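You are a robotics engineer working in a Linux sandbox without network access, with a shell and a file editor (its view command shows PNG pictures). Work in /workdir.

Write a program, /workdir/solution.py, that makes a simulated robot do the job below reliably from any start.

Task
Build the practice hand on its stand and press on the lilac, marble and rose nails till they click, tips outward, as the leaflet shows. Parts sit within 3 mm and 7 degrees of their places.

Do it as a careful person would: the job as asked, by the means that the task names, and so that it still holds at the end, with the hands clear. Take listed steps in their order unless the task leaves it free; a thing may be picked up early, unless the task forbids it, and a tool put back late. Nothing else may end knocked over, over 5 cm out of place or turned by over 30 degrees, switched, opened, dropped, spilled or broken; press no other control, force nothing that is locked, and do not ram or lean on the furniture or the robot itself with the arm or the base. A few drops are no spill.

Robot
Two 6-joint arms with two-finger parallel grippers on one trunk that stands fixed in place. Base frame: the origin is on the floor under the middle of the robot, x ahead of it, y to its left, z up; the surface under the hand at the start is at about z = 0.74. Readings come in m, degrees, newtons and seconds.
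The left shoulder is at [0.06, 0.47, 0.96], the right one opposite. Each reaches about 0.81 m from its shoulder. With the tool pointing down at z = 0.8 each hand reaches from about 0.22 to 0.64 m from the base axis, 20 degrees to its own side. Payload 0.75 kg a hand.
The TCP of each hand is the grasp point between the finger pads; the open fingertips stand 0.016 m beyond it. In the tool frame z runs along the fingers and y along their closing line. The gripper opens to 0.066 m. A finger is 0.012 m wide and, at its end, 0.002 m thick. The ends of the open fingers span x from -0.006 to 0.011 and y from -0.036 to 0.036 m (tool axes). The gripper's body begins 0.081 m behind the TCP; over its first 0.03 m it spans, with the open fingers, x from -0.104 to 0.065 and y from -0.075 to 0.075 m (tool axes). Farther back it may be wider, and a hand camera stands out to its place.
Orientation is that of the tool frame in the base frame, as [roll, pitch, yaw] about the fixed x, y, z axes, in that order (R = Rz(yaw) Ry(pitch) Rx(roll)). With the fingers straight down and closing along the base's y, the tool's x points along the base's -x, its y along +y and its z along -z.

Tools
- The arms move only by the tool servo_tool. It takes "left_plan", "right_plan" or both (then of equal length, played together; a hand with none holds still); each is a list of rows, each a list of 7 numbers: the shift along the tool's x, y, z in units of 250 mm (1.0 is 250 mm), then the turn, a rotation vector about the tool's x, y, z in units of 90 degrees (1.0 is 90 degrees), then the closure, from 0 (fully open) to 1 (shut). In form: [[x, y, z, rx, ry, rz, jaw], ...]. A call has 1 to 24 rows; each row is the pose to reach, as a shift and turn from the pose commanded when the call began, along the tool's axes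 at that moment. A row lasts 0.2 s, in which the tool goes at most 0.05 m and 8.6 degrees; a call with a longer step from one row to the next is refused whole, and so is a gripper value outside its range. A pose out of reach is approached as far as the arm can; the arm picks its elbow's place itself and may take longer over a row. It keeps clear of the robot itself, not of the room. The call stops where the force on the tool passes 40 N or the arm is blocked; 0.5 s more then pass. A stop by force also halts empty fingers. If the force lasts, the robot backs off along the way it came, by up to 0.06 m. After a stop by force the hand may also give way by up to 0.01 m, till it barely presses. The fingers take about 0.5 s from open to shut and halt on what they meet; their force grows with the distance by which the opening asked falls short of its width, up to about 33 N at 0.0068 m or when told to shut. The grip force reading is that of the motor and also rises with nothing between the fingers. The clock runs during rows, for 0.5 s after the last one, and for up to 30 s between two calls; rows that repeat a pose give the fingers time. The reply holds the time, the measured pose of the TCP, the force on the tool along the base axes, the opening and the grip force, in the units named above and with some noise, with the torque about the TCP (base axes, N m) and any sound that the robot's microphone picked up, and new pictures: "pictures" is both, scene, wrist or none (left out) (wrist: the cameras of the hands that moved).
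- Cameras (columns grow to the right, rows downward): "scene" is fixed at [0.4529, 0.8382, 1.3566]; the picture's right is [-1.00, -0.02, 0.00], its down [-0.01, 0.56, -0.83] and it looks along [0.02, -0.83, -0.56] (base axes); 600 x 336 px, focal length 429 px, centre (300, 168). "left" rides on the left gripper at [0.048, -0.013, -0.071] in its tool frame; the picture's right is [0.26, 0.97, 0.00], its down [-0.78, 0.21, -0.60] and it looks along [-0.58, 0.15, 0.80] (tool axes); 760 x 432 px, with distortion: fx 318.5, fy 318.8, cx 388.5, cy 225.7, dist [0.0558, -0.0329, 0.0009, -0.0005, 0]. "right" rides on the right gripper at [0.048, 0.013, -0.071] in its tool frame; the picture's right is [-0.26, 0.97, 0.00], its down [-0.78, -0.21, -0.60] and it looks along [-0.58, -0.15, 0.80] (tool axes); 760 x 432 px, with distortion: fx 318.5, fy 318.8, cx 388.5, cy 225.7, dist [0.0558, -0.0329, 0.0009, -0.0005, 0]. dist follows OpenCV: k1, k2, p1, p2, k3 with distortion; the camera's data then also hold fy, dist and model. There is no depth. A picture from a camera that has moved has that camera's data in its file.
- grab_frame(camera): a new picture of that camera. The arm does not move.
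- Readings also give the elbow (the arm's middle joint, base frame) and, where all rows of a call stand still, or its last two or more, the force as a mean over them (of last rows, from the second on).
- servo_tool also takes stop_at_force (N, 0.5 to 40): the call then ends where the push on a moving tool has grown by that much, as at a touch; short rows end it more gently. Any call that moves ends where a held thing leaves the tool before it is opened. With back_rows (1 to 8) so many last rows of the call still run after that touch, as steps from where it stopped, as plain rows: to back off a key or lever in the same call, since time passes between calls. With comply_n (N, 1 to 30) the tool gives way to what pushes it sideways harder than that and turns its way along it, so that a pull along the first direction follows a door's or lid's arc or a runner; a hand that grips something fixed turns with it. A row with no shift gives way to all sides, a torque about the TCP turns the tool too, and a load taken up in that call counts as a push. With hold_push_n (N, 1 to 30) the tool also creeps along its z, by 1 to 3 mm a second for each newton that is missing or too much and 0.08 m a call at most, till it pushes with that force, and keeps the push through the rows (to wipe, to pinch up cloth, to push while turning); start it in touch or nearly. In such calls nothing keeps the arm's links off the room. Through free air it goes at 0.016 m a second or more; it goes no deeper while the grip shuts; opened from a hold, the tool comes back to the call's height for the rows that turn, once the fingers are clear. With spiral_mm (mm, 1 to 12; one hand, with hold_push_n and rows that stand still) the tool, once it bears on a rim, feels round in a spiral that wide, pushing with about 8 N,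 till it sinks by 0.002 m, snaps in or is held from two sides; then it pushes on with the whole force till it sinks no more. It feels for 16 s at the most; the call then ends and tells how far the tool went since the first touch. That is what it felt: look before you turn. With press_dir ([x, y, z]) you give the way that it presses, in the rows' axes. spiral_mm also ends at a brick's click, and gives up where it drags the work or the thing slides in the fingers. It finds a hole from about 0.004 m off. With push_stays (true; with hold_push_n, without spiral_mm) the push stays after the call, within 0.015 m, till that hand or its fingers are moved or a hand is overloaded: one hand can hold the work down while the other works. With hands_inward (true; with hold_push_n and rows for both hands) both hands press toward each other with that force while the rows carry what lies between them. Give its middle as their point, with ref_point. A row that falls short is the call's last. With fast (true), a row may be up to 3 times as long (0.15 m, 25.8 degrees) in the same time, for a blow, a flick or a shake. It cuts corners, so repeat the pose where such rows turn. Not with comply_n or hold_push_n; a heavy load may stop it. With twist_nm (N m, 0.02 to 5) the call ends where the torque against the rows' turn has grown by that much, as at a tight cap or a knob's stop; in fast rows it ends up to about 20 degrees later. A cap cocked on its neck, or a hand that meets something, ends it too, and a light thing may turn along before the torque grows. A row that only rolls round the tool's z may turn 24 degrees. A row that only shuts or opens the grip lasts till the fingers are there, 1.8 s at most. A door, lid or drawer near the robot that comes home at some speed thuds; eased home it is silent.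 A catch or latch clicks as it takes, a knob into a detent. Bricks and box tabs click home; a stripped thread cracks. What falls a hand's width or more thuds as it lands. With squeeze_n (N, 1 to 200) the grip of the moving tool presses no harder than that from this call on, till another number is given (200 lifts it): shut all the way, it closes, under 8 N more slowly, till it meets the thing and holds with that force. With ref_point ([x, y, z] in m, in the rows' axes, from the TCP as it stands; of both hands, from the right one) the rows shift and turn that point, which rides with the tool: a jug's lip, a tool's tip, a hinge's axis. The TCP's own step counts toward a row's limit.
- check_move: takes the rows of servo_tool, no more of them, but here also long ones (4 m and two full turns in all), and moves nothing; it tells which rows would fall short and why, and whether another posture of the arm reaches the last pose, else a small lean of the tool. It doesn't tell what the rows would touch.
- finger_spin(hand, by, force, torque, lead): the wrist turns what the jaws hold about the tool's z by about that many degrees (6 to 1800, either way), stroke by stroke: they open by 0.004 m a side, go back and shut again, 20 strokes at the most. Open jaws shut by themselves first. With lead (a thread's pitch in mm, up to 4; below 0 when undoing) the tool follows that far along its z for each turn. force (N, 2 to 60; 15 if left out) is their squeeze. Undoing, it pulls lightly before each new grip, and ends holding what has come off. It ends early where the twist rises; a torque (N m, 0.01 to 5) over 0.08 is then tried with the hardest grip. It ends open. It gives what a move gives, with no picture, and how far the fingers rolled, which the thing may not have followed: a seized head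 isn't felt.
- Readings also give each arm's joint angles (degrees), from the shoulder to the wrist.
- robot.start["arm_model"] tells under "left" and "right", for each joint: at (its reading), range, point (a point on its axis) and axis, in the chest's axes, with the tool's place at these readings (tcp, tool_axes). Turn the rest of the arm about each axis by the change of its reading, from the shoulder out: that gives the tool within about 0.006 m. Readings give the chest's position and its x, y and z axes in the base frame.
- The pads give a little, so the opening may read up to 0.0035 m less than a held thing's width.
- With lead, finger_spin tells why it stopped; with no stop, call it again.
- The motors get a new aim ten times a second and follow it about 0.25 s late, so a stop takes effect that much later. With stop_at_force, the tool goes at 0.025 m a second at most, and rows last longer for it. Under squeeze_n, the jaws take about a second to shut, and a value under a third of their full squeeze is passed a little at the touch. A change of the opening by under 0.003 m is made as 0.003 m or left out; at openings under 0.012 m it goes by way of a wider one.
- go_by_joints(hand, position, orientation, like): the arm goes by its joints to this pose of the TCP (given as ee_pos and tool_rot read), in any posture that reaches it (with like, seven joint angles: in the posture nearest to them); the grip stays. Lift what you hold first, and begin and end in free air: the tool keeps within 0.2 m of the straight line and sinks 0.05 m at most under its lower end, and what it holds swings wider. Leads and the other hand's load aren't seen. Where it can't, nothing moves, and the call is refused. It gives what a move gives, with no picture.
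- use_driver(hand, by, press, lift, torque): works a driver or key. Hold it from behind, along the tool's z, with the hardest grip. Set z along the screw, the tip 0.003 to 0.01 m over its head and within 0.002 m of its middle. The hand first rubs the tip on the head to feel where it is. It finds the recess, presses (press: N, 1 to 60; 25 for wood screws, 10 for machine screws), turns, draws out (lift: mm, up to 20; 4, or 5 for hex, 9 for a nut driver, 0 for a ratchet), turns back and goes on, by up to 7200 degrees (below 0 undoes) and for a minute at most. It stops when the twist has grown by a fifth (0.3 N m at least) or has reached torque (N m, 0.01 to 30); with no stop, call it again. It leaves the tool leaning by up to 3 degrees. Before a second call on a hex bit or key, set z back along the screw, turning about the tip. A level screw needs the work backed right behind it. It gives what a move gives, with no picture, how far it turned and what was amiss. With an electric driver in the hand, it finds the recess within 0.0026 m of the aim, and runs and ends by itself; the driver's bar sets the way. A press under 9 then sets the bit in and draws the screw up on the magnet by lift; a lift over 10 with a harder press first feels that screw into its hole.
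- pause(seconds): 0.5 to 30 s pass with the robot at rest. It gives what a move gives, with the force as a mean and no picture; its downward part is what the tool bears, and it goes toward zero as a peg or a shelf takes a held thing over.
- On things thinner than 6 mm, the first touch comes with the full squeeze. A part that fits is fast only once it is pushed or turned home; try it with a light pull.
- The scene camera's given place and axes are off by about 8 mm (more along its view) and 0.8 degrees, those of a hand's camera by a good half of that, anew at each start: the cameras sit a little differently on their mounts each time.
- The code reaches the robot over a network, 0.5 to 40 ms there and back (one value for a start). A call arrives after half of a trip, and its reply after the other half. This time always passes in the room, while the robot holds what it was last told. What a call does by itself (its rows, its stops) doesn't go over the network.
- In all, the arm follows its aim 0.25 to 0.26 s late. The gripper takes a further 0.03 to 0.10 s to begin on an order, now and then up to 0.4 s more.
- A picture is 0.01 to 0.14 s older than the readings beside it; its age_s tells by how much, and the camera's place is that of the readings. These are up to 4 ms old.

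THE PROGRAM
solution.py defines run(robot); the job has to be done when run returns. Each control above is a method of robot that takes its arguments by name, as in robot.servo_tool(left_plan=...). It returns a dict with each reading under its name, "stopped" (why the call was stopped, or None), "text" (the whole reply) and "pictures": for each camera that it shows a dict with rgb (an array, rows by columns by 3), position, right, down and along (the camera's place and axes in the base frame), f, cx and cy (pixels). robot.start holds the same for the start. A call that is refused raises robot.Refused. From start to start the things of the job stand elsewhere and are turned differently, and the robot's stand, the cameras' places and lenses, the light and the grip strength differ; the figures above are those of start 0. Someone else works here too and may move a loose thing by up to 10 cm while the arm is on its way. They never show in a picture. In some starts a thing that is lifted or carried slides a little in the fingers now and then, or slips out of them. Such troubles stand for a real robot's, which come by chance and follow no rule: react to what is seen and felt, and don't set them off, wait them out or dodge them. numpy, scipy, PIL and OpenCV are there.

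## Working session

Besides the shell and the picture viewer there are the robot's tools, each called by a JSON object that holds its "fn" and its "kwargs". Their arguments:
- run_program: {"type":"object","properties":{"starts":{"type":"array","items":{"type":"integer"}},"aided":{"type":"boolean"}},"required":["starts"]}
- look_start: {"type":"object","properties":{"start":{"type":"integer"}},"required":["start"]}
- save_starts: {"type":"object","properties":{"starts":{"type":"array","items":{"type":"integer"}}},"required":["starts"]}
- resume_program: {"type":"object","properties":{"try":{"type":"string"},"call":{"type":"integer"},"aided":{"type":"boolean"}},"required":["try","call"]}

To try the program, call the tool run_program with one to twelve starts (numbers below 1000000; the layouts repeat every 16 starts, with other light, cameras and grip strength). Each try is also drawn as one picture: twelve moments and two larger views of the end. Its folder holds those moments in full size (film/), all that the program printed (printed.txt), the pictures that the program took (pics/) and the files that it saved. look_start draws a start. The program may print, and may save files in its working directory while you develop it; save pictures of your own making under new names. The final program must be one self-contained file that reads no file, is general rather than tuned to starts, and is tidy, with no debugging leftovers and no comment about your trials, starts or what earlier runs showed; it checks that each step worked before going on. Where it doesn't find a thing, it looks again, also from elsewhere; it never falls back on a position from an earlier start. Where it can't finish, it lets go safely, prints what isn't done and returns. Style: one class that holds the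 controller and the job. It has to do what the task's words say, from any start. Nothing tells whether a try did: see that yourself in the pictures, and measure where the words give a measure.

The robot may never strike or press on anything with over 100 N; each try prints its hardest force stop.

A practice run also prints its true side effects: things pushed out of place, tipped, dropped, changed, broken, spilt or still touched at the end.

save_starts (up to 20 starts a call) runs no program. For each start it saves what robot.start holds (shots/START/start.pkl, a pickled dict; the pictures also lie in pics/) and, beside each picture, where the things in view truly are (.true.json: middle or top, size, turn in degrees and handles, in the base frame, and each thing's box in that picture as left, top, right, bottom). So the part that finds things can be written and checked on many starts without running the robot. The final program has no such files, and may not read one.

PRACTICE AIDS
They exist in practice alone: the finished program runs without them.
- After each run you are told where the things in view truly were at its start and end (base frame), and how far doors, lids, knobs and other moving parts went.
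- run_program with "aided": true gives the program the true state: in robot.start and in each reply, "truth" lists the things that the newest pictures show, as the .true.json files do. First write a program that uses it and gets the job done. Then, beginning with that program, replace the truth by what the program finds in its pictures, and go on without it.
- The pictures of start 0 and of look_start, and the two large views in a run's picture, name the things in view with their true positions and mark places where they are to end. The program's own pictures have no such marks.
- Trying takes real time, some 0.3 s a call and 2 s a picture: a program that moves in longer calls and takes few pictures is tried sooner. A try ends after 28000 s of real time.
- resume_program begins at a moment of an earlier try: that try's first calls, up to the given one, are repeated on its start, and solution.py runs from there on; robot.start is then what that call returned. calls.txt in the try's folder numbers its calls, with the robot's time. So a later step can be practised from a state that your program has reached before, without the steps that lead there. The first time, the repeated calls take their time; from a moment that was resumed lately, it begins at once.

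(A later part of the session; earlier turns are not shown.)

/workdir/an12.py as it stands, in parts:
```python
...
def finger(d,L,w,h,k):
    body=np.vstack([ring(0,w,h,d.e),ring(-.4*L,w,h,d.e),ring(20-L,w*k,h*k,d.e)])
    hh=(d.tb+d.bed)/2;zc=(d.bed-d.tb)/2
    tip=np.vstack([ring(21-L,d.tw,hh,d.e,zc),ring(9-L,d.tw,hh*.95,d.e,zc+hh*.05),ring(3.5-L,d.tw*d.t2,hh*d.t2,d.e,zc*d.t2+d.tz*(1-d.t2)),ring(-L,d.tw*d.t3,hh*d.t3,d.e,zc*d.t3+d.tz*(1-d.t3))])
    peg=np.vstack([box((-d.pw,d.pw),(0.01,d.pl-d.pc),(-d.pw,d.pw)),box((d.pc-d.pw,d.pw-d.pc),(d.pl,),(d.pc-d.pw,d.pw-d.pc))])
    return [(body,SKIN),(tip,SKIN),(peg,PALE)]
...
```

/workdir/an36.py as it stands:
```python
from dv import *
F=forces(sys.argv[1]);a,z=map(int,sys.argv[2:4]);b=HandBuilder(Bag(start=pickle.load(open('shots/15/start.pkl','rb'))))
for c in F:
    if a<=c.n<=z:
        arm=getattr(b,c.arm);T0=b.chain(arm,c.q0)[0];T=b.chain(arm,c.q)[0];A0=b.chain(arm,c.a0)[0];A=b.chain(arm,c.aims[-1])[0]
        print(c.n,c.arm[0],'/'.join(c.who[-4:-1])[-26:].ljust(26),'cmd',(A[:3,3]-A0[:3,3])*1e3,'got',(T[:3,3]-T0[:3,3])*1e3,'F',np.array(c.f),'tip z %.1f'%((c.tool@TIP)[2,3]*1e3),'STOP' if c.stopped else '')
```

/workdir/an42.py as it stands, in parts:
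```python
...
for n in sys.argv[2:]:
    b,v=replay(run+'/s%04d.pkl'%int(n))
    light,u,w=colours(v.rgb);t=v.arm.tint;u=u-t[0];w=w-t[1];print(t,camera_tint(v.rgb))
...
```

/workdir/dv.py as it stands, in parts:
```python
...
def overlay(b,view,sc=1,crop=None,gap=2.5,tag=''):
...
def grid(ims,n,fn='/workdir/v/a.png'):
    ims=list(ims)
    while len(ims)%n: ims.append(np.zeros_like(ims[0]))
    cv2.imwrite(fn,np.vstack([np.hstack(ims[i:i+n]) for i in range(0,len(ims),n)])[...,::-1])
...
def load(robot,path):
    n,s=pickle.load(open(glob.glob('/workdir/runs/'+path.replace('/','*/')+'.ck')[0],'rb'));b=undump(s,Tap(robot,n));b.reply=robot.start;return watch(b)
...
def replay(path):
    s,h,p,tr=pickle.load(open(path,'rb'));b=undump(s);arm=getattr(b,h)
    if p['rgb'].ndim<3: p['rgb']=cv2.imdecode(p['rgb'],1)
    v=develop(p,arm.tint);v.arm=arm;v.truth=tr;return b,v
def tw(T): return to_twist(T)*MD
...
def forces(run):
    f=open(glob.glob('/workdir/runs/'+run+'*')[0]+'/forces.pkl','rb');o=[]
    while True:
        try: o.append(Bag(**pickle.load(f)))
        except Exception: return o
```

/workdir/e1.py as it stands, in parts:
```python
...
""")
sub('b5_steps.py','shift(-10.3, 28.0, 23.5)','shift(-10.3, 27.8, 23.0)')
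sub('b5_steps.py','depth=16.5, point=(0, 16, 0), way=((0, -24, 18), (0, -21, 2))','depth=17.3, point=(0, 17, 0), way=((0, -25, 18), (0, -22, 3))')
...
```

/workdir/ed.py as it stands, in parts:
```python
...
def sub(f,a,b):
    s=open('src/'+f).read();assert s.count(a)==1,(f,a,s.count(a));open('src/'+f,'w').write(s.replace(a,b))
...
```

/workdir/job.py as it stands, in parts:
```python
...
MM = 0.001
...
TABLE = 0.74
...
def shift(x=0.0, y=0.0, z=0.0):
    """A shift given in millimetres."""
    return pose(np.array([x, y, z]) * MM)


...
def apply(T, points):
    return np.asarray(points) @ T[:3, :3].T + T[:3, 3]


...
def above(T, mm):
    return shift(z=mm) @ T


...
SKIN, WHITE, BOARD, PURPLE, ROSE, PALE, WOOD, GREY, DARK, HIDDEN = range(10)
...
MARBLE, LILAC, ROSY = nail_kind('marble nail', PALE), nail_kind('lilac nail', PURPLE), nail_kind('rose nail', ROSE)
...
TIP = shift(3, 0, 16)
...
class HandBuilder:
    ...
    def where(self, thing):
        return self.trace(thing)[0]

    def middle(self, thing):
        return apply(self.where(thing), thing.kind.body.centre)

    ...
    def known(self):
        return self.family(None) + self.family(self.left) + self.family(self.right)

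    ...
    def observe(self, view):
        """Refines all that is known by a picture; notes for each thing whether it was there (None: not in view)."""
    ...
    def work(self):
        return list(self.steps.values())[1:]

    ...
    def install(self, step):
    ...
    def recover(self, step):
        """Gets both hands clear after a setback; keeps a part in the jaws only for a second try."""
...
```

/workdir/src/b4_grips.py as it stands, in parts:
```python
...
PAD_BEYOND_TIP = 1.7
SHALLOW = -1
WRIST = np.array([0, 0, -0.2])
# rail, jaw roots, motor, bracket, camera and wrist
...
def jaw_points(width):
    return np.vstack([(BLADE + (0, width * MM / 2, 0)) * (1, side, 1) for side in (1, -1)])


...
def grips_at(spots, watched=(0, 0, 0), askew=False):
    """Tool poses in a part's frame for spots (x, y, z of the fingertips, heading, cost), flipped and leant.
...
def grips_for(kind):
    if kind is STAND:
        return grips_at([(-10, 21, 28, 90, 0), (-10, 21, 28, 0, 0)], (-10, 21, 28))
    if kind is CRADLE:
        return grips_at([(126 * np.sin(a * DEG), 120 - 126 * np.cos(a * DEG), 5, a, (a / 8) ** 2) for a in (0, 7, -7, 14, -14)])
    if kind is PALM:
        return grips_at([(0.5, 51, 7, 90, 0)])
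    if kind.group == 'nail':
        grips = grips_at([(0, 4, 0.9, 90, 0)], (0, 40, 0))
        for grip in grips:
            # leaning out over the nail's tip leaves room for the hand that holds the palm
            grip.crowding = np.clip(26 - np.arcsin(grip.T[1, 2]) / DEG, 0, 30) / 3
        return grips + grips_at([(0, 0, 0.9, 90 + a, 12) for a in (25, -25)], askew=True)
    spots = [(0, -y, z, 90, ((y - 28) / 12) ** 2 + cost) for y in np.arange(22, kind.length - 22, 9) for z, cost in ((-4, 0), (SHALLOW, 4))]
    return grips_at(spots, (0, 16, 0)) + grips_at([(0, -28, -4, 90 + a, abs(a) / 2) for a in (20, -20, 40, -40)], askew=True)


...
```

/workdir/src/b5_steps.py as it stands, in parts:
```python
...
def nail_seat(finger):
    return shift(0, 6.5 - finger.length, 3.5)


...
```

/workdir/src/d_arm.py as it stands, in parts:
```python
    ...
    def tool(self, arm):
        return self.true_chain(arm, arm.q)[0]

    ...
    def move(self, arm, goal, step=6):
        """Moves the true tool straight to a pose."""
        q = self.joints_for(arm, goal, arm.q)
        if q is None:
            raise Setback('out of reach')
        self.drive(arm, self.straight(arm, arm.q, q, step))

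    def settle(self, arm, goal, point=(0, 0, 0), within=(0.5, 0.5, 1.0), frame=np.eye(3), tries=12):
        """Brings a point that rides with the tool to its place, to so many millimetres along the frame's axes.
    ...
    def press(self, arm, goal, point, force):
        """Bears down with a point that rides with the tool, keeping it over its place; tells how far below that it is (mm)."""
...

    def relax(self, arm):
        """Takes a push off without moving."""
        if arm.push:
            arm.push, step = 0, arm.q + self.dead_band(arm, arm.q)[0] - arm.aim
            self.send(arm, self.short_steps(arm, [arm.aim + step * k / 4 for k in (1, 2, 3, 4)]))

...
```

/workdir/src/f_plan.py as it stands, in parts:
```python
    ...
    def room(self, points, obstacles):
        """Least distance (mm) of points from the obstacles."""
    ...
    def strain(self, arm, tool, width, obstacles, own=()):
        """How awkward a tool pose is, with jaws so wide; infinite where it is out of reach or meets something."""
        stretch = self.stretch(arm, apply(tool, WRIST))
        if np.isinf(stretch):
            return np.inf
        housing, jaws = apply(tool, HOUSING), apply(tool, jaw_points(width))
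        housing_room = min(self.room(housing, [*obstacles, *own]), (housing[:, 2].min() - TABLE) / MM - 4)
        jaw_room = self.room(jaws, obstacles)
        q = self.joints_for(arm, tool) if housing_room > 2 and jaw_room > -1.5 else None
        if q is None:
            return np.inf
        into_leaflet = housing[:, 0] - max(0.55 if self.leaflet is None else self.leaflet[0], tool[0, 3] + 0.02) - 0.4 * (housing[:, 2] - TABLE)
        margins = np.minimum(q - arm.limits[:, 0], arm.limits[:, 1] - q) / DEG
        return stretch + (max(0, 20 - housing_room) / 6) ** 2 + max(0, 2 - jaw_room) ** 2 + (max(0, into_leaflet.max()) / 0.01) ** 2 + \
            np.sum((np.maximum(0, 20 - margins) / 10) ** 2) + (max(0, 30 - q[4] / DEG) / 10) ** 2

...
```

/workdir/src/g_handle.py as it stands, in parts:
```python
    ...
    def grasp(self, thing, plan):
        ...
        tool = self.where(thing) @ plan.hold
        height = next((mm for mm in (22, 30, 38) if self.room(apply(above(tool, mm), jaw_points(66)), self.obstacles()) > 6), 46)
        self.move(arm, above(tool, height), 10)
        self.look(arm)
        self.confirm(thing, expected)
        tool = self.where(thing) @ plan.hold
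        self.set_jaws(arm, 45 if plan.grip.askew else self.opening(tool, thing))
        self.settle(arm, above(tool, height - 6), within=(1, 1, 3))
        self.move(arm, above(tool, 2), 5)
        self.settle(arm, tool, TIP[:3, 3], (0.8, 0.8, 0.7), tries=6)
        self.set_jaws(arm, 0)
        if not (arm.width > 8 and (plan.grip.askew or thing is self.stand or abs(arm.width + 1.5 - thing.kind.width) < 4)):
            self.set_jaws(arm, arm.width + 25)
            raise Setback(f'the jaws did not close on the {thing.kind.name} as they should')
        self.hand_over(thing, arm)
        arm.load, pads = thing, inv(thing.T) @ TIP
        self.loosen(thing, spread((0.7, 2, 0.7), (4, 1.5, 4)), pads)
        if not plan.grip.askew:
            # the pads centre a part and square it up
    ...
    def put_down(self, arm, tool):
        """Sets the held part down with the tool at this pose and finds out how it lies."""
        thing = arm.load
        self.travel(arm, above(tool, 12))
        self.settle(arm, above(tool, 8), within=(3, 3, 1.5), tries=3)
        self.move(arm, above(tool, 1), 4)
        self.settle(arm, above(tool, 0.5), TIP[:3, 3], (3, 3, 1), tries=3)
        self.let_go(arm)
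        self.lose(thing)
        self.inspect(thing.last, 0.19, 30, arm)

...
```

```bash
cd /workdir && cut -c1-220 runs/034*/log.txt
```

```text
 293    0s == little finger failures 0
 293    2s grasp short finger right cost 10 lean 17 at [ 606.6 -215.1  747.8] relay
 296   11s   look r shor:0.84/1.1 thum:0.74/0.4 
 298   14s   look r shor:0.83/1.1 thum:0.72/0.0 
 304   19s   width 13.6 [-0.   0.6  0.6  0.2 -0.  -0. ]
 304   19s put_down [315.3  12.  745.3]
 310   33s let_go
 315   39s   look r stan:0.81/0.8 crad:0.66/0.6 palm:0.73/0.6 long:0.79/0.7 medi:0.83/0.8 medi:0.79/0.7 shor:0.87/1.1 marb:0.88/0.8 lila:0.88/1.0 rose:0.87/1.0 
 315   41s grasp short finger left cost 0 lean 0 at [345.9  12.  746.9] 
 320   52s   look l stan:0.74/0.2 crad:0.57/0.4 palm:0.65/0.4 long:0.75/0.7 medi:0.64/0.3 medi:0.72/0.7 shor:0.84/1.1 
 322   55s   look l crad:0.62/0.4 palm:0.24/0.1 long:0.75/0.3 medi:0.72/0.6 shor:0.82/1.1 
 331   64s   width 13.6 [-0.1 -0.2  0.6  0.3 -0.   0. ]
 331   64s present
 333   67s   look l crad:0.66/0.2 medi:0.65/0.3 shor:0.74/0.6 
 335   74s   look l stan:0.81/0.2 crad:0.58/0.2 palm:0.86/0.4 long:0.85/0.6 medi:0.81/0.4 medi:0.70/0.4 shor:0.80/0.7  | off [ -0.  -25.5  19.9   0.9   0.3   0.2]
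 337   78s   look l stan:0.85/0.1 crad:0.57/0.2 palm:0.82/0.3 long:0.80/0.5 medi:0.81/0.4 medi:0.80/0.3 shor:0.79/0.7  | off [ -1.4 -22.8   3.6  -0.3  -0.1  -0. ]
 347   93s   aligned  | off [ -0.2 -20.2   0.9   0.5  -0.1  -0.2]
 349  100s   aligned  | off [ -0.2 -14.   -0.2   0.1  -0.1   0.9]
 351  106s   look l stan:0.87/0.2 crad:0.67/0.3 palm:0.84/0.3 long:0.80/0.6 medi:0.80/0.5 medi:0.75/0.4 shor:0.78/0.5  | off [  0.1 -11.7   1.1  -0.6   0.1  -0.3]
 353  114s   look l stan:0.85/0.2 crad:0.64/0.3 palm:0.79/0.1 long:0.80/0.6 medi:0.78/0.6 medi:0.71/0.5 shor:0.84/0.4  | off [ 0.5 -0.5 -0.9 -1.6  0.3  0. ]
 353  114s let_go
 357  121s   look l stan:0.85/0.6 crad:0.66/0.4 palm:0.83/0.6 long:0.84/0.5 medi:0.74/0.7 medi:0.80/0.5 shor:0.75/0.8  | off [ 0.3 -0.6 -1.7 -2.8  0.6  0.2]
 357  121s == DONE little finger [ 0.3 -0.3 -0.1 -0.1  0.2  0. ]
 357  121s == thumb failures 0
 357  122s grasp thumb right cost 2 lean 24 at [ 517.1 -132.3  755. ] 
 360  130s   look r thum:0.85/1.1 
 362  134s   look r thum:0.86/1.1 
 368  140s   width 16.5 [-0.  -0.2  0.4 -0.3 -0.   0. ]
 368  140s present
 370  144s   look r thum:0.84/0.6 
 372  152s   look r stan:0.66/0.1 crad:0.34/0.3 palm:0.79/0.2 long:0.58/0.3 medi:0.53/0.1 medi:0.79/0.5 thum:0.82/0.5  | off [ -0.3 -23.3  21.6   0.4   0.2   0.2]
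 374  158s   look r stan:0.62/0.1 crad:0.38/0.4 palm:0.77/0.3 long:0.52/0.1 medi:0.70/0.5 thum:0.81/0.6  | off [  0.3 -20.    3.3   0.4   0.5  -0.3]
 377  167s   aligned  | off [  0.3 -20.2  -0.6   1.4   0.7  -0.5]
 378  171s   aligned  | off [ -0.5 -14.6  -0.1  -0.2  -0.1   0.3]
 380  179s   look r crad:0.35/0.2 palm:0.76/0.2 long:0.53/0.1 medi:0.63/0.3 thum:0.78/0.4  | off [-0.  -8.6 -0.8  0.2  0.4 -0.2]
 382  190s   look r crad:0.33/0.2 palm:0.76/0.2 long:0.51/0.1 medi:0.70/0.3 thum:0.78/0.4  | off [-0.2 -1.  -0.5 -0.5 -0.  -0.3]
 384  198s   look r crad:0.35/0.2 palm:0.77/0.2 long:0.45/0.1 medi:0.69/0.2 thum:0.75/0.4  | off [-0.1  0.2 -1.9 -1.3  0.2 -0.3]
 384  198s let_go
 388  206s   look r stan:0.78/0.1 palm:0.78/0.6 long:0.63/0.2 medi:0.71/0.3 medi:0.69/0.2 shor:0.72/0.2 thum:0.72/0.7  | off [ 0.3 -0.2 -2.4 -1.8  0.1 -0.3]
 388  206s == DONE thumb [ 0.  -0.5 -0.3 -0.  -0.1 -0. ]
 388  206s == middle nail failures 0
 388  208s grasp marble nail right cost 8 lean 40 at [ 371.4 -211.3  758.1] 
 391  216s   look r marb:0.83/1.0 marb:0.83/1.0 lila:0.81/1.0 lila:0.87/0.6 rose:0.87/1.0 
 393  219s   look r marb:0.80/1.0 lila:0.87/1.0 lila:0.86/0.4 rose:0.87/0.8 
 399  226s   width 12.3 [-0.  -0.2  0.1  0.7 -0.   0. ]
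 399  226s present
 401  229s   look r lila:0.82/1.0 lila:0.87/0.7 rose:0.87/1.0 marb:0.80/0.7 
 403  237s   look r stan:0.75/0.4 crad:0.63/0.5 palm:0.75/0.1 long:0.83/0.6 medi:0.80/0.7 medi:0.84/0.6 shor:0.68/0.7 marb:0.82/0.7  | off [-3.2 -1.9 24.1  0.   0.3  0. ]
 405  242s   look r stan:0.77/0.3 crad:0.73/0.5 palm:0.71/0.1 long:0.78/0.4 medi:0.83/0.5 medi:0.74/0.4 shor:0.73/0.6 marb:0.79/0.7  | off [ 0.3 -0.7  8.6  0.3  0.   0. ]
 405  242s hold_palm
 408  251s   look l stan:0.72/0.3 crad:0.56/0.5 palm:0.77/0.7 long:0.84/0.7 medi:0.83/0.4 medi:0.85/0.8 shor:0.79/0.2 thum:0.74/0.3 marb:0.47/0.7  | off [-0.4 -0.   9.7  0.5  0.1  0.1]
 412  257s   press l 6 sunk -1.0 [ 2.2 -2.   4. ]  | off [-0.9  0.1 10.1  0.6  0.2  0.1]
 413  259s   press l 12 sunk -0.8 [ 5.3 -4.7 11.9]  | off [-1.   0.1 10.1  0.6  0.2  0.1]
 414  262s   press l 18 sunk -0.8 [-5.   0.6 14.4]  | off [-1.   0.2 10.2  0.6  0.2  0.1]
 415  264s   look r stan:0.84/0.3 crad:0.75/0.4 palm:0.74/0.1 long:0.80/0.4 medi:0.74/0.6 medi:0.77/0.4 shor:0.66/0.6 marb:0.76/0.6  | off [-0.9 -0.3 10.2  0.5  0.   0.1]
 425  291s   aligned  | off [-1.2 -0.9  3.3  0.8 -0.2  0.4]
 426  294s   press r 2 sunk -0.7 [-4.5  5.9  3. ]  | off [ 1.4 -1.1  0.7 -0.3 -0.1 -0.3]
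 427  298s   press r 4 sunk -0.6 [-7.5 -5.7  5. ]  | off [ 1.3 -1.   0.6 -0.2  0.1 -0.6]
 428  302s   press r 6 sunk -0.3 [-7.1 -5.2  9.3]  | off [ 0.4 -1.2  0.3 -0.4 -0.1  0.1]
 429  305s   press r 8 sunk -0.5 [-7.7 -7.3  9.2]  | off [-0.3 -1.   0.6 -0.5  0.2 -0.5]
 430  309s   press r 11 sunk -0.0 [-3.5  7.1 13.7]  | off [-0.3 -1.1  0.1 -0.5  0.4 -0.4]
 431  313s   press r 14 sunk 0.3 [-5.2 -3.3 17.6]  | off [-0.3 -1.1 -0.3 -0.7  0.5 -0.4]
 432  317s    >> heard: snap
 432  317s   press r 17 sunk 1.5 [-3.1  9.7 22. ]  | off [-0.1 -1.8 -1.4 -0.8  0.6 -0.4]
 432  317s let_go
 441  339s   look r stan:0.67/0.3 crad:0.58/0.5 palm:0.69/0.5 long:0.63/0.5 marb:0.68/0.6 medi:0.81/0.6 medi:0.75/0.8 shor:0.67/0.7 thum:0.82/0.7  | off [ 0.5 -1.8  0.  -0.9  0.4 -0. ]
 441  339s == DONE middle nail [ 0.5 -1.2 -0.5 -0.7  0.2  0.1]
 441  339s == ring nail failures 0
 441  340s grasp marble nail right cost 11 lean 0 at [372.3 -91.  758. ] relay
 443  345s   look r stan:0.88/0.1 medi:0.77/0.2 marb:0.87/1.0 lila:0.87/1.0 lila:0.88/1.0 rose:0.87/0.5 
 445  348s   look r stan:0.87/0.1 marb:0.86/1.0 lila:0.88/0.6 lila:0.88/0.9 rose:0.87/0.9 
 454  355s   !! in grasp the jaws did not close on the marble nail as they should
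 454  355s recover
 455  357s review
 459  365s   look l stan:0.87/0.6 crad:0.63/0.5 palm:0.75/0.5 long:0.67/0.7 marb:0.86/1.0 medi:0.68/0.8 medi:0.78/0.7 shor:0.72/0.7 thum:0.79/0.7 
 459  365s == ring nail failures 1
 459  366s grasp marble nail right cost 11 lean 0 at [372.4 -91.1 758. ] relay
 463  375s   look r stan:0.86/0.1 medi:0.77/0.2 marb:0.40/1.0 lila:0.87/1.0 lila:0.88/1.0 rose:0.88/0.5 
 463  375s   !! in grasp the marble nail is not where it was
 463  375s recover
 463  375s review
 466  384s   look l stan:0.85/0.7 crad:0.64/0.5 palm:0.77/0.5 long:0.69/0.6 marb:0.82/1.0 medi:0.74/0.8 medi:0.81/0.7 shor:0.77/0.7 thum:0.78/0.7 
 466  384s == ring nail failures 2
 469  393s   look r stan:0.87/0.2 marb:0.76/1.0 medi:0.84/0.2 marb:0.54/1.0 lila:0.88/1.0 rose:0.88/1.0 
 469  394s grasp marble nail left cost 7 lean 39 at [375.1 -86.  752.9] 
 473  406s   look l crad:0.73/0.4 long:0.69/0.4 marb:0.75/0.8 medi:0.79/0.4 shor:0.68/0.3 marb:0.36/1.0 lila:0.85/1.0 lila:0.83/0.8 rose:0.79/0.6 
 473  406s   !! in grasp the marble nail is not where it was
```

View /workdir/runs/034_start15/film.png

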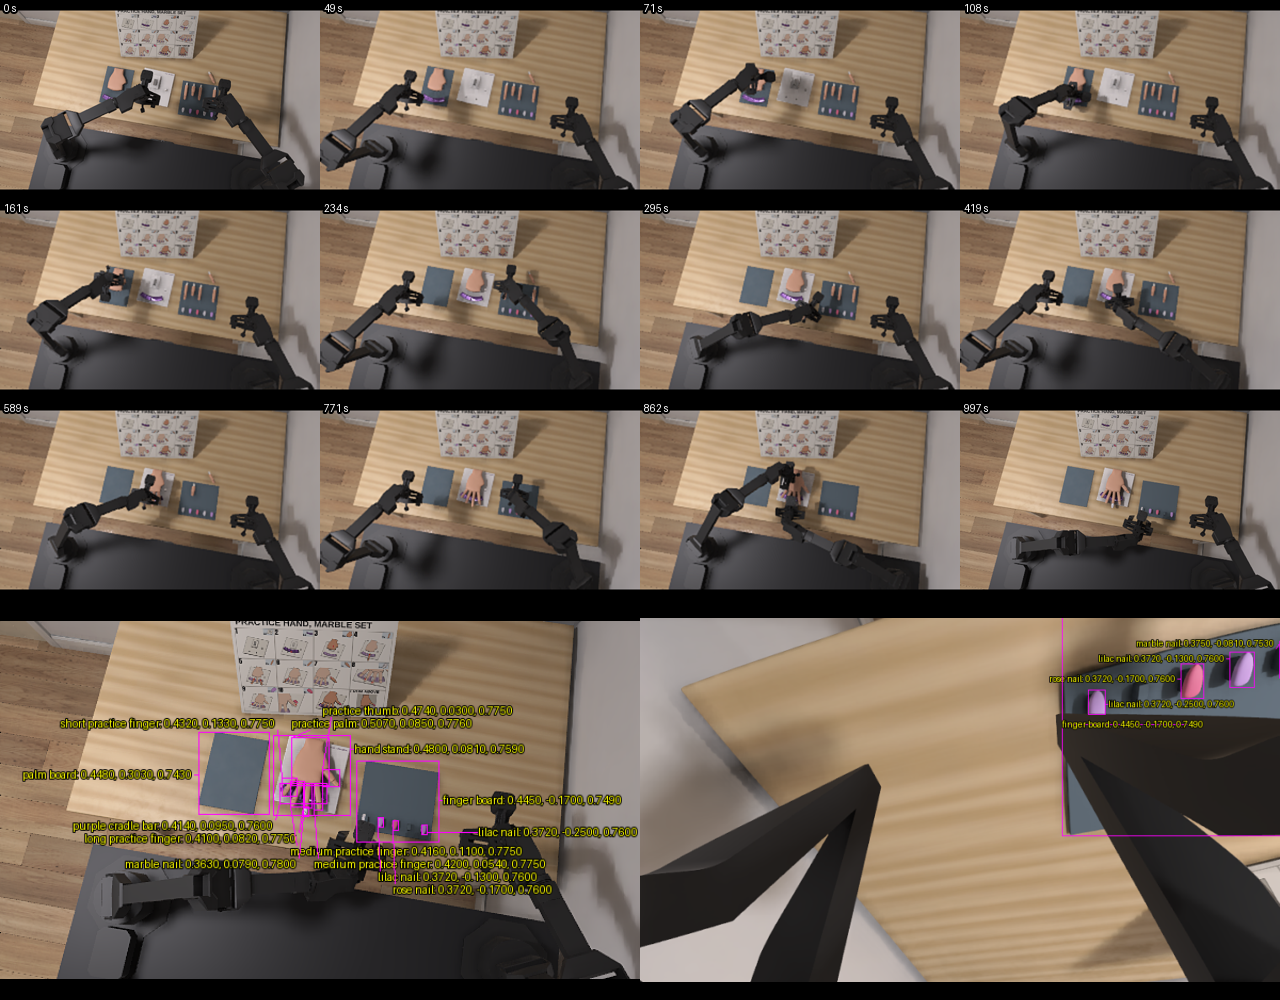

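```bash
cd /workdir && python3 an36.py 034 393 399; python3 an36.py 034 445 455; python3 - <<'E'
from dv import *
for c in forces('034'):
    if 393<=c.n<=399 or 445<=c.n<=455: print(c.n,'w %.1f'%c.w,(c.tool@TIP)[:3,3]*1e3,c.tool[:3,2]*100,c.tool[:3,1]*100)
ims=[]
for n in (393,401,443,445,463,469):
    b,v=replay(glob.glob('runs/034*')[0]+'/s%04d.pkl'%n)
    b.observe(v);ims.append(overlay(b,v,1.5,(180,0,560,300),tag=str(n)))
    print(n,[(b.where(t)[:3,3]*1e3,tw(b.where(t))[3:]) for t in b.known() if t.kind is MARBLE])
grid(ims,3)
E
```

```text
393 r fetch/grasp/look           cmd [0. 0. 0.] got [-0.1 -0.1  0. ] F [ 0.8  0.9 -2. ] tip z 784.0 
394 r install/fetch/grasp        cmd [0. 0. 0.] got [-0.4  0.1  0.2] F [ 1.   0.  -1.1] tip z 784.3 
395 r fetch/grasp/settle         cmd [-1.1 -0.8 -6.3] got [-1.  -0.7 -5.1] F [ 0.9  2.  -0.8] tip z 779.1 
396 r fetch/grasp/move           cmd [ -0.2  -0.2 -15.2] got [  0.1   0.6 -15.5] F [ 0.9  0.4 -0.8] tip z 763.6 
397 r fetch/grasp/settle         cmd [-0.3 -0.9 -1.3] got [-0.4 -1.2 -1.9] F [ 0.6  1.3 -1.7] tip z 761.6 
398 r install/fetch/grasp        cmd [0. 0. 0.] got [ 0.3 -0.1  0.4] F [ 0.8 -0.1  0.3] tip z 762.0 
399 r install/fetch/grasp        cmd [0. 0. 0.] got [ 0.  0. -0.] F [ 0.5 -1.  -1. ] tip z 762.0 
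445 r fetch/grasp/look           cmd [0. 0. 0.] got [-0.   0.1  0. ] F [-1.7 -2.  -1. ] tip z 783.9 
446 r install/fetch/grasp        cmd [0. 0. 0.] got [-0.2 -0.3  0.2] F [-1.8 -1.2 -1. ] tip z 784.2 
447 r fetch/grasp/settle         cmd [ 0.4 -0.9 -9.3] got [  0.7  -1.1 -10.8] F [ 0.6  0.4 -0.2] tip z 773.4 
448 r fetch/grasp/move           cmd [ -0.3   0.2 -12.4] got [ -0.2  -0.3 -12. ] F [ 2.8  2.6 -1.5] tip z 761.2 
449 r fetch/grasp/settle         cmd [ 0.1  0.1 -2.4] got [ 0.2  0.3 -1.1] F [-5.5 -4.7  0. ] tip z 760.1 
450 r fetch/grasp/settle         cmd [-0. -0.  0.] got [ 1.3  1.5 -0.1] F [3.  3.9 0.5] tip z 760.0 
451 r fetch/grasp/settle         cmd [-1.4 -1.7 -0.1] got [-1.3 -1.8 -0.2] F [ 1.   1.9 -1. ] tip z 759.9 
452 r install/fetch/grasp        cmd [0. 0. 0.] got [0.3 0.9 2.6] F [1.3 1.2 0.9] tip z 762.5 
453 r install/fetch/grasp        cmd [0. 0. 0.] got [ 0.  -0.1 -0.1] F [0.4 0.7 0.1] tip z 762.4 
454 r install/fetch/grasp        cmd [0. 0. 0.] got [ 0.3 -0.7 -0. ] F [ 0.2 -0.6  1. ] tip z 762.3 
455 r recover/rise/move          cmd [-0.4 -0.5 29.9] got [-1.1 -0.6 23. ] F [ 3.7  4.9 -1.3] tip z 785.5 
393 w 66.0 [ 377.3 -210.7  784. ] [ 64.   -0.2 -76.8] [  0.5 100.    0.1]
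394 w 27.9 [ 376.7 -210.4  784.3] [ 64.2  -0.4 -76.7] [  0.5 100.   -0. ]
395 w 27.9 [ 375.7 -211.   779.1] [ 63.9  -0.8 -76.9] [  1.1 100.   -0.1]
396 w 27.9 [ 376.1 -210.3  763.6] [ 64.1  -0.6 -76.8] [  0.8 100.   -0.1]
397 w 27.9 [ 375.5 -211.6  761.6] [ 63.1  -0.7 -77.6] [  1.  100.   -0.1]
398 w 12.3 [ 375.8 -211.7  762. ] [ 63.2  -0.7 -77.5] [  1.3 100.    0.2]
399 w 12.3 [ 375.8 -211.7  762. ] [ 63.2  -0.7 -77.5] [  1.3 100.    0.2]
445 w 66.0 [376.5 -89.7 783.9] [   0.1    0.3 -100. ] [  0.6 100.    0.3]
446 w 27.9 [376.1 -90.1 784.2] [  -0.1    0.2 -100. ] [  0.6 100.    0.2]
447 w 27.9 [376.8 -91.3 773.4] [  -0.4   -0.8 -100. ] [  2.  100.   -0.8]
448 w 27.9 [376.6 -91.4 761.2] [  -0.3    0.  -100. ] [  2.1 100.    0. ]
449 w 27.9 [376.9 -91.1 760.1] [  -0.3    0.1 -100. ] [  1.2 100.    0.1]
450 w 27.9 [378.2 -89.5 760. ] [   0.2    0.8 -100. ] [  1.7 100.    0.8]
451 w 27.9 [376.8 -91.5 759.9] [  -0.5   -0.  -100. ] [  1.7 100.   -0. ]
452 w 0.0 [377.2 -90.5 762.5] [  -0.2    0.4 -100. ] [  1.7 100.    0.4]
453 w 0.0 [377.2 -90.6 762.4] [  -0.2    0.4 -100. ] [  1.7 100.    0.4]
454 w 25.1 [377.6 -91.3 762.3] [   0.     0.1 -100. ] [  1.7 100.    0.1]
455 w 25.1 [376.3 -92.  785.5] [  -0.9   -0.6 -100. ] [  1.8 100.   -0.6]
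393 [(array([ 371.6, -211.2,  758. ]), array([ -0.1,   0.1, -90.6])), (array([372.4, -91. , 758. ]), array([ -0.2,   0.4, -90. ]))]
401 [(array([372.4, -91. , 758. ]), array([ -0.2,   0.4, -90. ])), (array([ 369.5, -213.9,  771.7]), array([ -0.5,   0.1, -90.8]))]
443 [(array([365.1,  77.8, 777.2]), array([ -0.6,   0.4, -87.7])), (array([372.4, -91.1, 757.9]), array([ -0.4,   0.5, -90.7]))]
445 [(array([365.1,  77.9, 777.2]), array([ -0.6,   0.4, -87.7])), (array([372.4, -91.1, 758. ]), array([ -0.1,   0.1, -91. ]))]
463 [(array([365. ,  77.9, 777. ]), array([ -0.6,   0.3, -87.6])), (array([372.4, -91.1, 758. ]), array([ -0.1,   0.1, -91. ]))]
469 [(array([365.1,  78.3, 777.6]), array([ -0.7,   0.8, -87.8]))]
```

View /workdir/v/a.png

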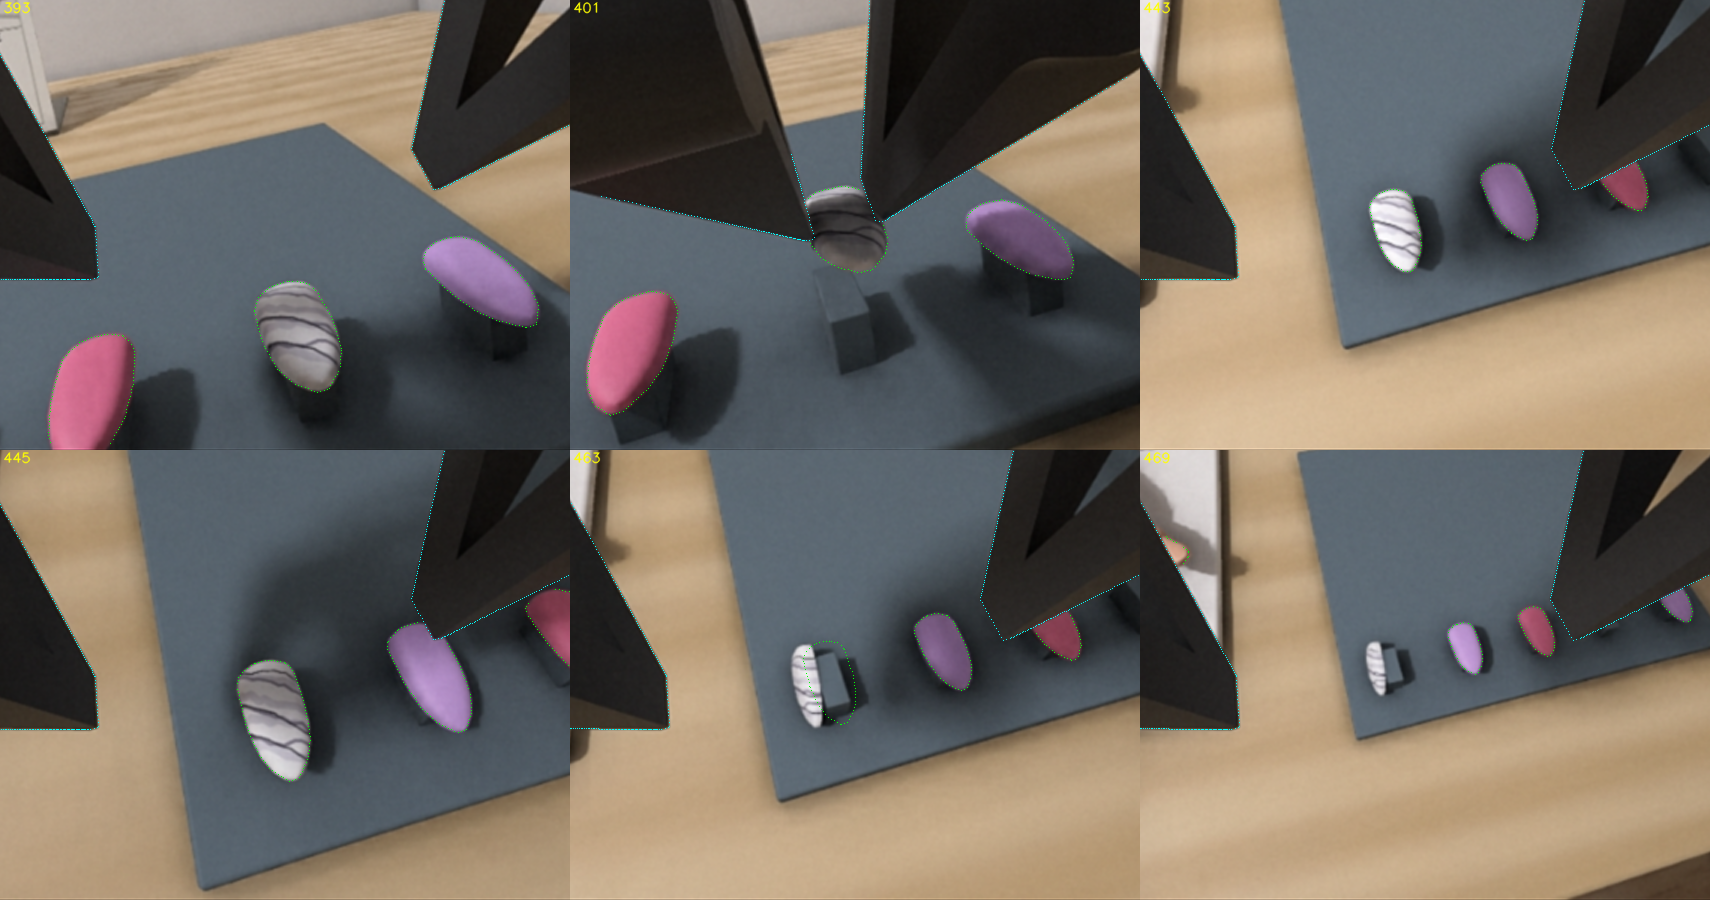

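```bash
cd /workdir && python3 - <<'E'
import sys;sys.path.insert(0,'/workdir')
from ed import *
sub('b4_grips.py',"grips_at([(0, 4, 0.9, 90, 0)], (0, 40, 0))","grips_at([(0, 4, -1, 90, 0)], (0, 40, 0))")
sub('b4_grips.py',"grips_at([(0, 0, 0.9, 90 + a, 12)","grips_at([(0, 0, -1, 90 + a, 12)")
sub('b4_grips.py',"SHALLOW = -1\n","SHALLOW = -1.5\n")
sub('b5_steps.py',"shift(0, 6.5 - finger.length, 3.5)","shift(0, 4.6 - finger.length, 3.2)")
sub('g_handle.py',"""        self.move(arm, above(tool, 2), 5)
        self.settle(arm, tool, TIP[:3, 3], (0.8, 0.8, 0.7), tries=6)
""","""        if thing.kind.group == 'nail' and self.middle(thing)[2] < TABLE + 0.015:
            # the pads have to rest on the surface to get low enough on a nail that lies flat
            self.move(arm, above(tool, 5), 5)
            self.settle(arm, above(tool, 4), TIP[:3, 3], (0.8, 0.8, 0.8), tries=6)
            self.bear_down(arm, tool, 5)
        else:
            self.move(arm, above(tool, 2), 5)
            self.settle(arm, tool, TIP[:3, 3], (0.8, 0.8, 0.7), tries=6)
""")
sub('d_arm.py','''    def relax(self, arm):''','''    def bear_down(self, arm, goal, force):
        """Lowers the fingertips over their place till they bear on something with this force."""
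        for k in range(1, 7):
            self.press(arm, goal, TIP[:3, 3], force * (k + 1) / 3)
            if self.reply[arm.name + '_ft_force'][2] > 0.8 * force:
                break

    def relax(self, arm):''')
sub('g_handle.py',"""        self.move(arm, above(tool, 1), 4)
        self.settle(arm, above(tool, 0.5), TIP[:3, 3], (3, 3, 1), tries=3)
""","""        low = max(0.5, (apply(tool @ thing.T, thing.kind.body.points)[:, 2].min() - apply(tool, jaw_points(arm.width))[:, 2].min()) / MM + PAD_BEYOND_TIP)
        self.move(arm, above(tool, low + 0.5), 4)
        self.settle(arm, above(tool, low), TIP[:3, 3], (3, 3, 1), tries=3)
""")
sub('f_plan.py',"""        jaw_room = self.room(jaws, obstacles)
""","""        jaw_room = self.room(jaws, [(body, T) for body, T in obstacles if BOARD not in body.tones or body.centre[2] > jaws[:, 2].min()])
""")
E
./build.sh; cat > solution.py <<'E'
import sys; sys.path.insert(0,'/workdir')
from dv import *
def run(robot):
    b=load(robot,'034/ring_nail')
    for st in b.work():
        if not st.done:
            for k in range(2):
                try:
                    if k: b.recover(st)
                    if not st.done: b.install(st)
                    break
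                except Setback as e: print(st.name,e);st.failures+=1
            else: return
E
ls runs/034*/*.ck
```

```text
runs/034_start15/little_finger.ck
runs/034_start15/little_finger_held.ck
runs/034_start15/middle_nail.ck
runs/034_start15/middle_nail_held.ck
runs/034_start15/ring_nail.ck
runs/034_start15/thumb.ck
runs/034_start15/thumb_held.ck
```

{"fn": "resume_program", "kwargs": {"try": "034_start15", "call": 441}}

```text
start 15: the program ran to its end; ended at 1138 s after 122 calls; force stops 0; side effects: hand palm is still touched; hand nail ring is still touched; picture: runs/035_start15/film.png
truly, at the start (base frame, m): hand stand middle [0.479, 0.081, 0.759], turned -93.0 degrees; purple cradle bar middle [0.37, 0.303, 0.756], turned -90.0 degrees; practice palm middle [0.482, 0.302, 0.758], turned -90.0 degrees; long practice finger middle [0.482, -0.09, 0.754], turned -90.0 degrees; practice thumb middle [0.496, -0.13, 0.755], turned -90.0 degrees; medium practice finger middle [0.487, -0.17, 0.754], turned -90.0 degrees; short practice finger middle [0.588, -0.223, 0.748], turned -57.0 degrees; medium practice finger middle [0.487, -0.25, 0.754], turned -90.0 degrees; marble nail middle [0.372, -0.09, 0.76], turned -90.0 degrees; lilac nail middle [0.372, -0.13, 0.76], turned -90.0 degrees; rose nail middle [0.372, -0.17, 0.76], turned -90.0 degrees; marble nail middle [0.372, -0.21, 0.76], turned -90.0 degrees; lilac nail middle [0.372, -0.25, 0.76], turned -90.0 degrees; finger board middle [0.445, -0.17, 0.749], turned -90.0 degrees; palm board middle [0.448, 0.303, 0.743], turned -90.0 degrees; leaflet middle [0.752, 0.121, 0.873], turned -82.0 degrees
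truly, at the end (base frame, m): hand stand middle [0.48, 0.081, 0.759], turned -93.0 degrees; purple cradle bar middle [0.414, 0.095, 0.76], turned -93.0 degrees; practice palm middle [0.507, 0.084, 0.777], turned -93.0 degrees; long practice finger middle [0.409, 0.081, 0.775], turned -87.0 degrees; practice thumb middle [0.474, 0.029, 0.775], turned -41.0 degrees; medium practice finger middle [0.414, 0.107, 0.775], turned -98.0 degrees; short practice finger middle [0.431, 0.133, 0.776], turned -114.0 degrees; medium practice finger middle [0.42, 0.053, 0.775], turned -73.0 degrees; marble nail middle [0.372, 0.113, 0.779], turned -96.0 degrees; lilac nail middle [0.372, -0.13, 0.76], turned -90.0 degrees; rose nail middle [0.372, -0.17, 0.76], turned -90.0 degrees; marble nail middle [0.362, 0.079, 0.78], turned -87.0 degrees; palm board middle [0.448, 0.303, 0.743], turned -90.0 degrees; finger board middle [0.445, -0.17, 0.749], turned -90.0 degrees; leaflet middle [0.752, 0.121, 0.873], turned -82.0 degrees
ring nail the ring nail did not click
ring nail the ring nail did not click
```

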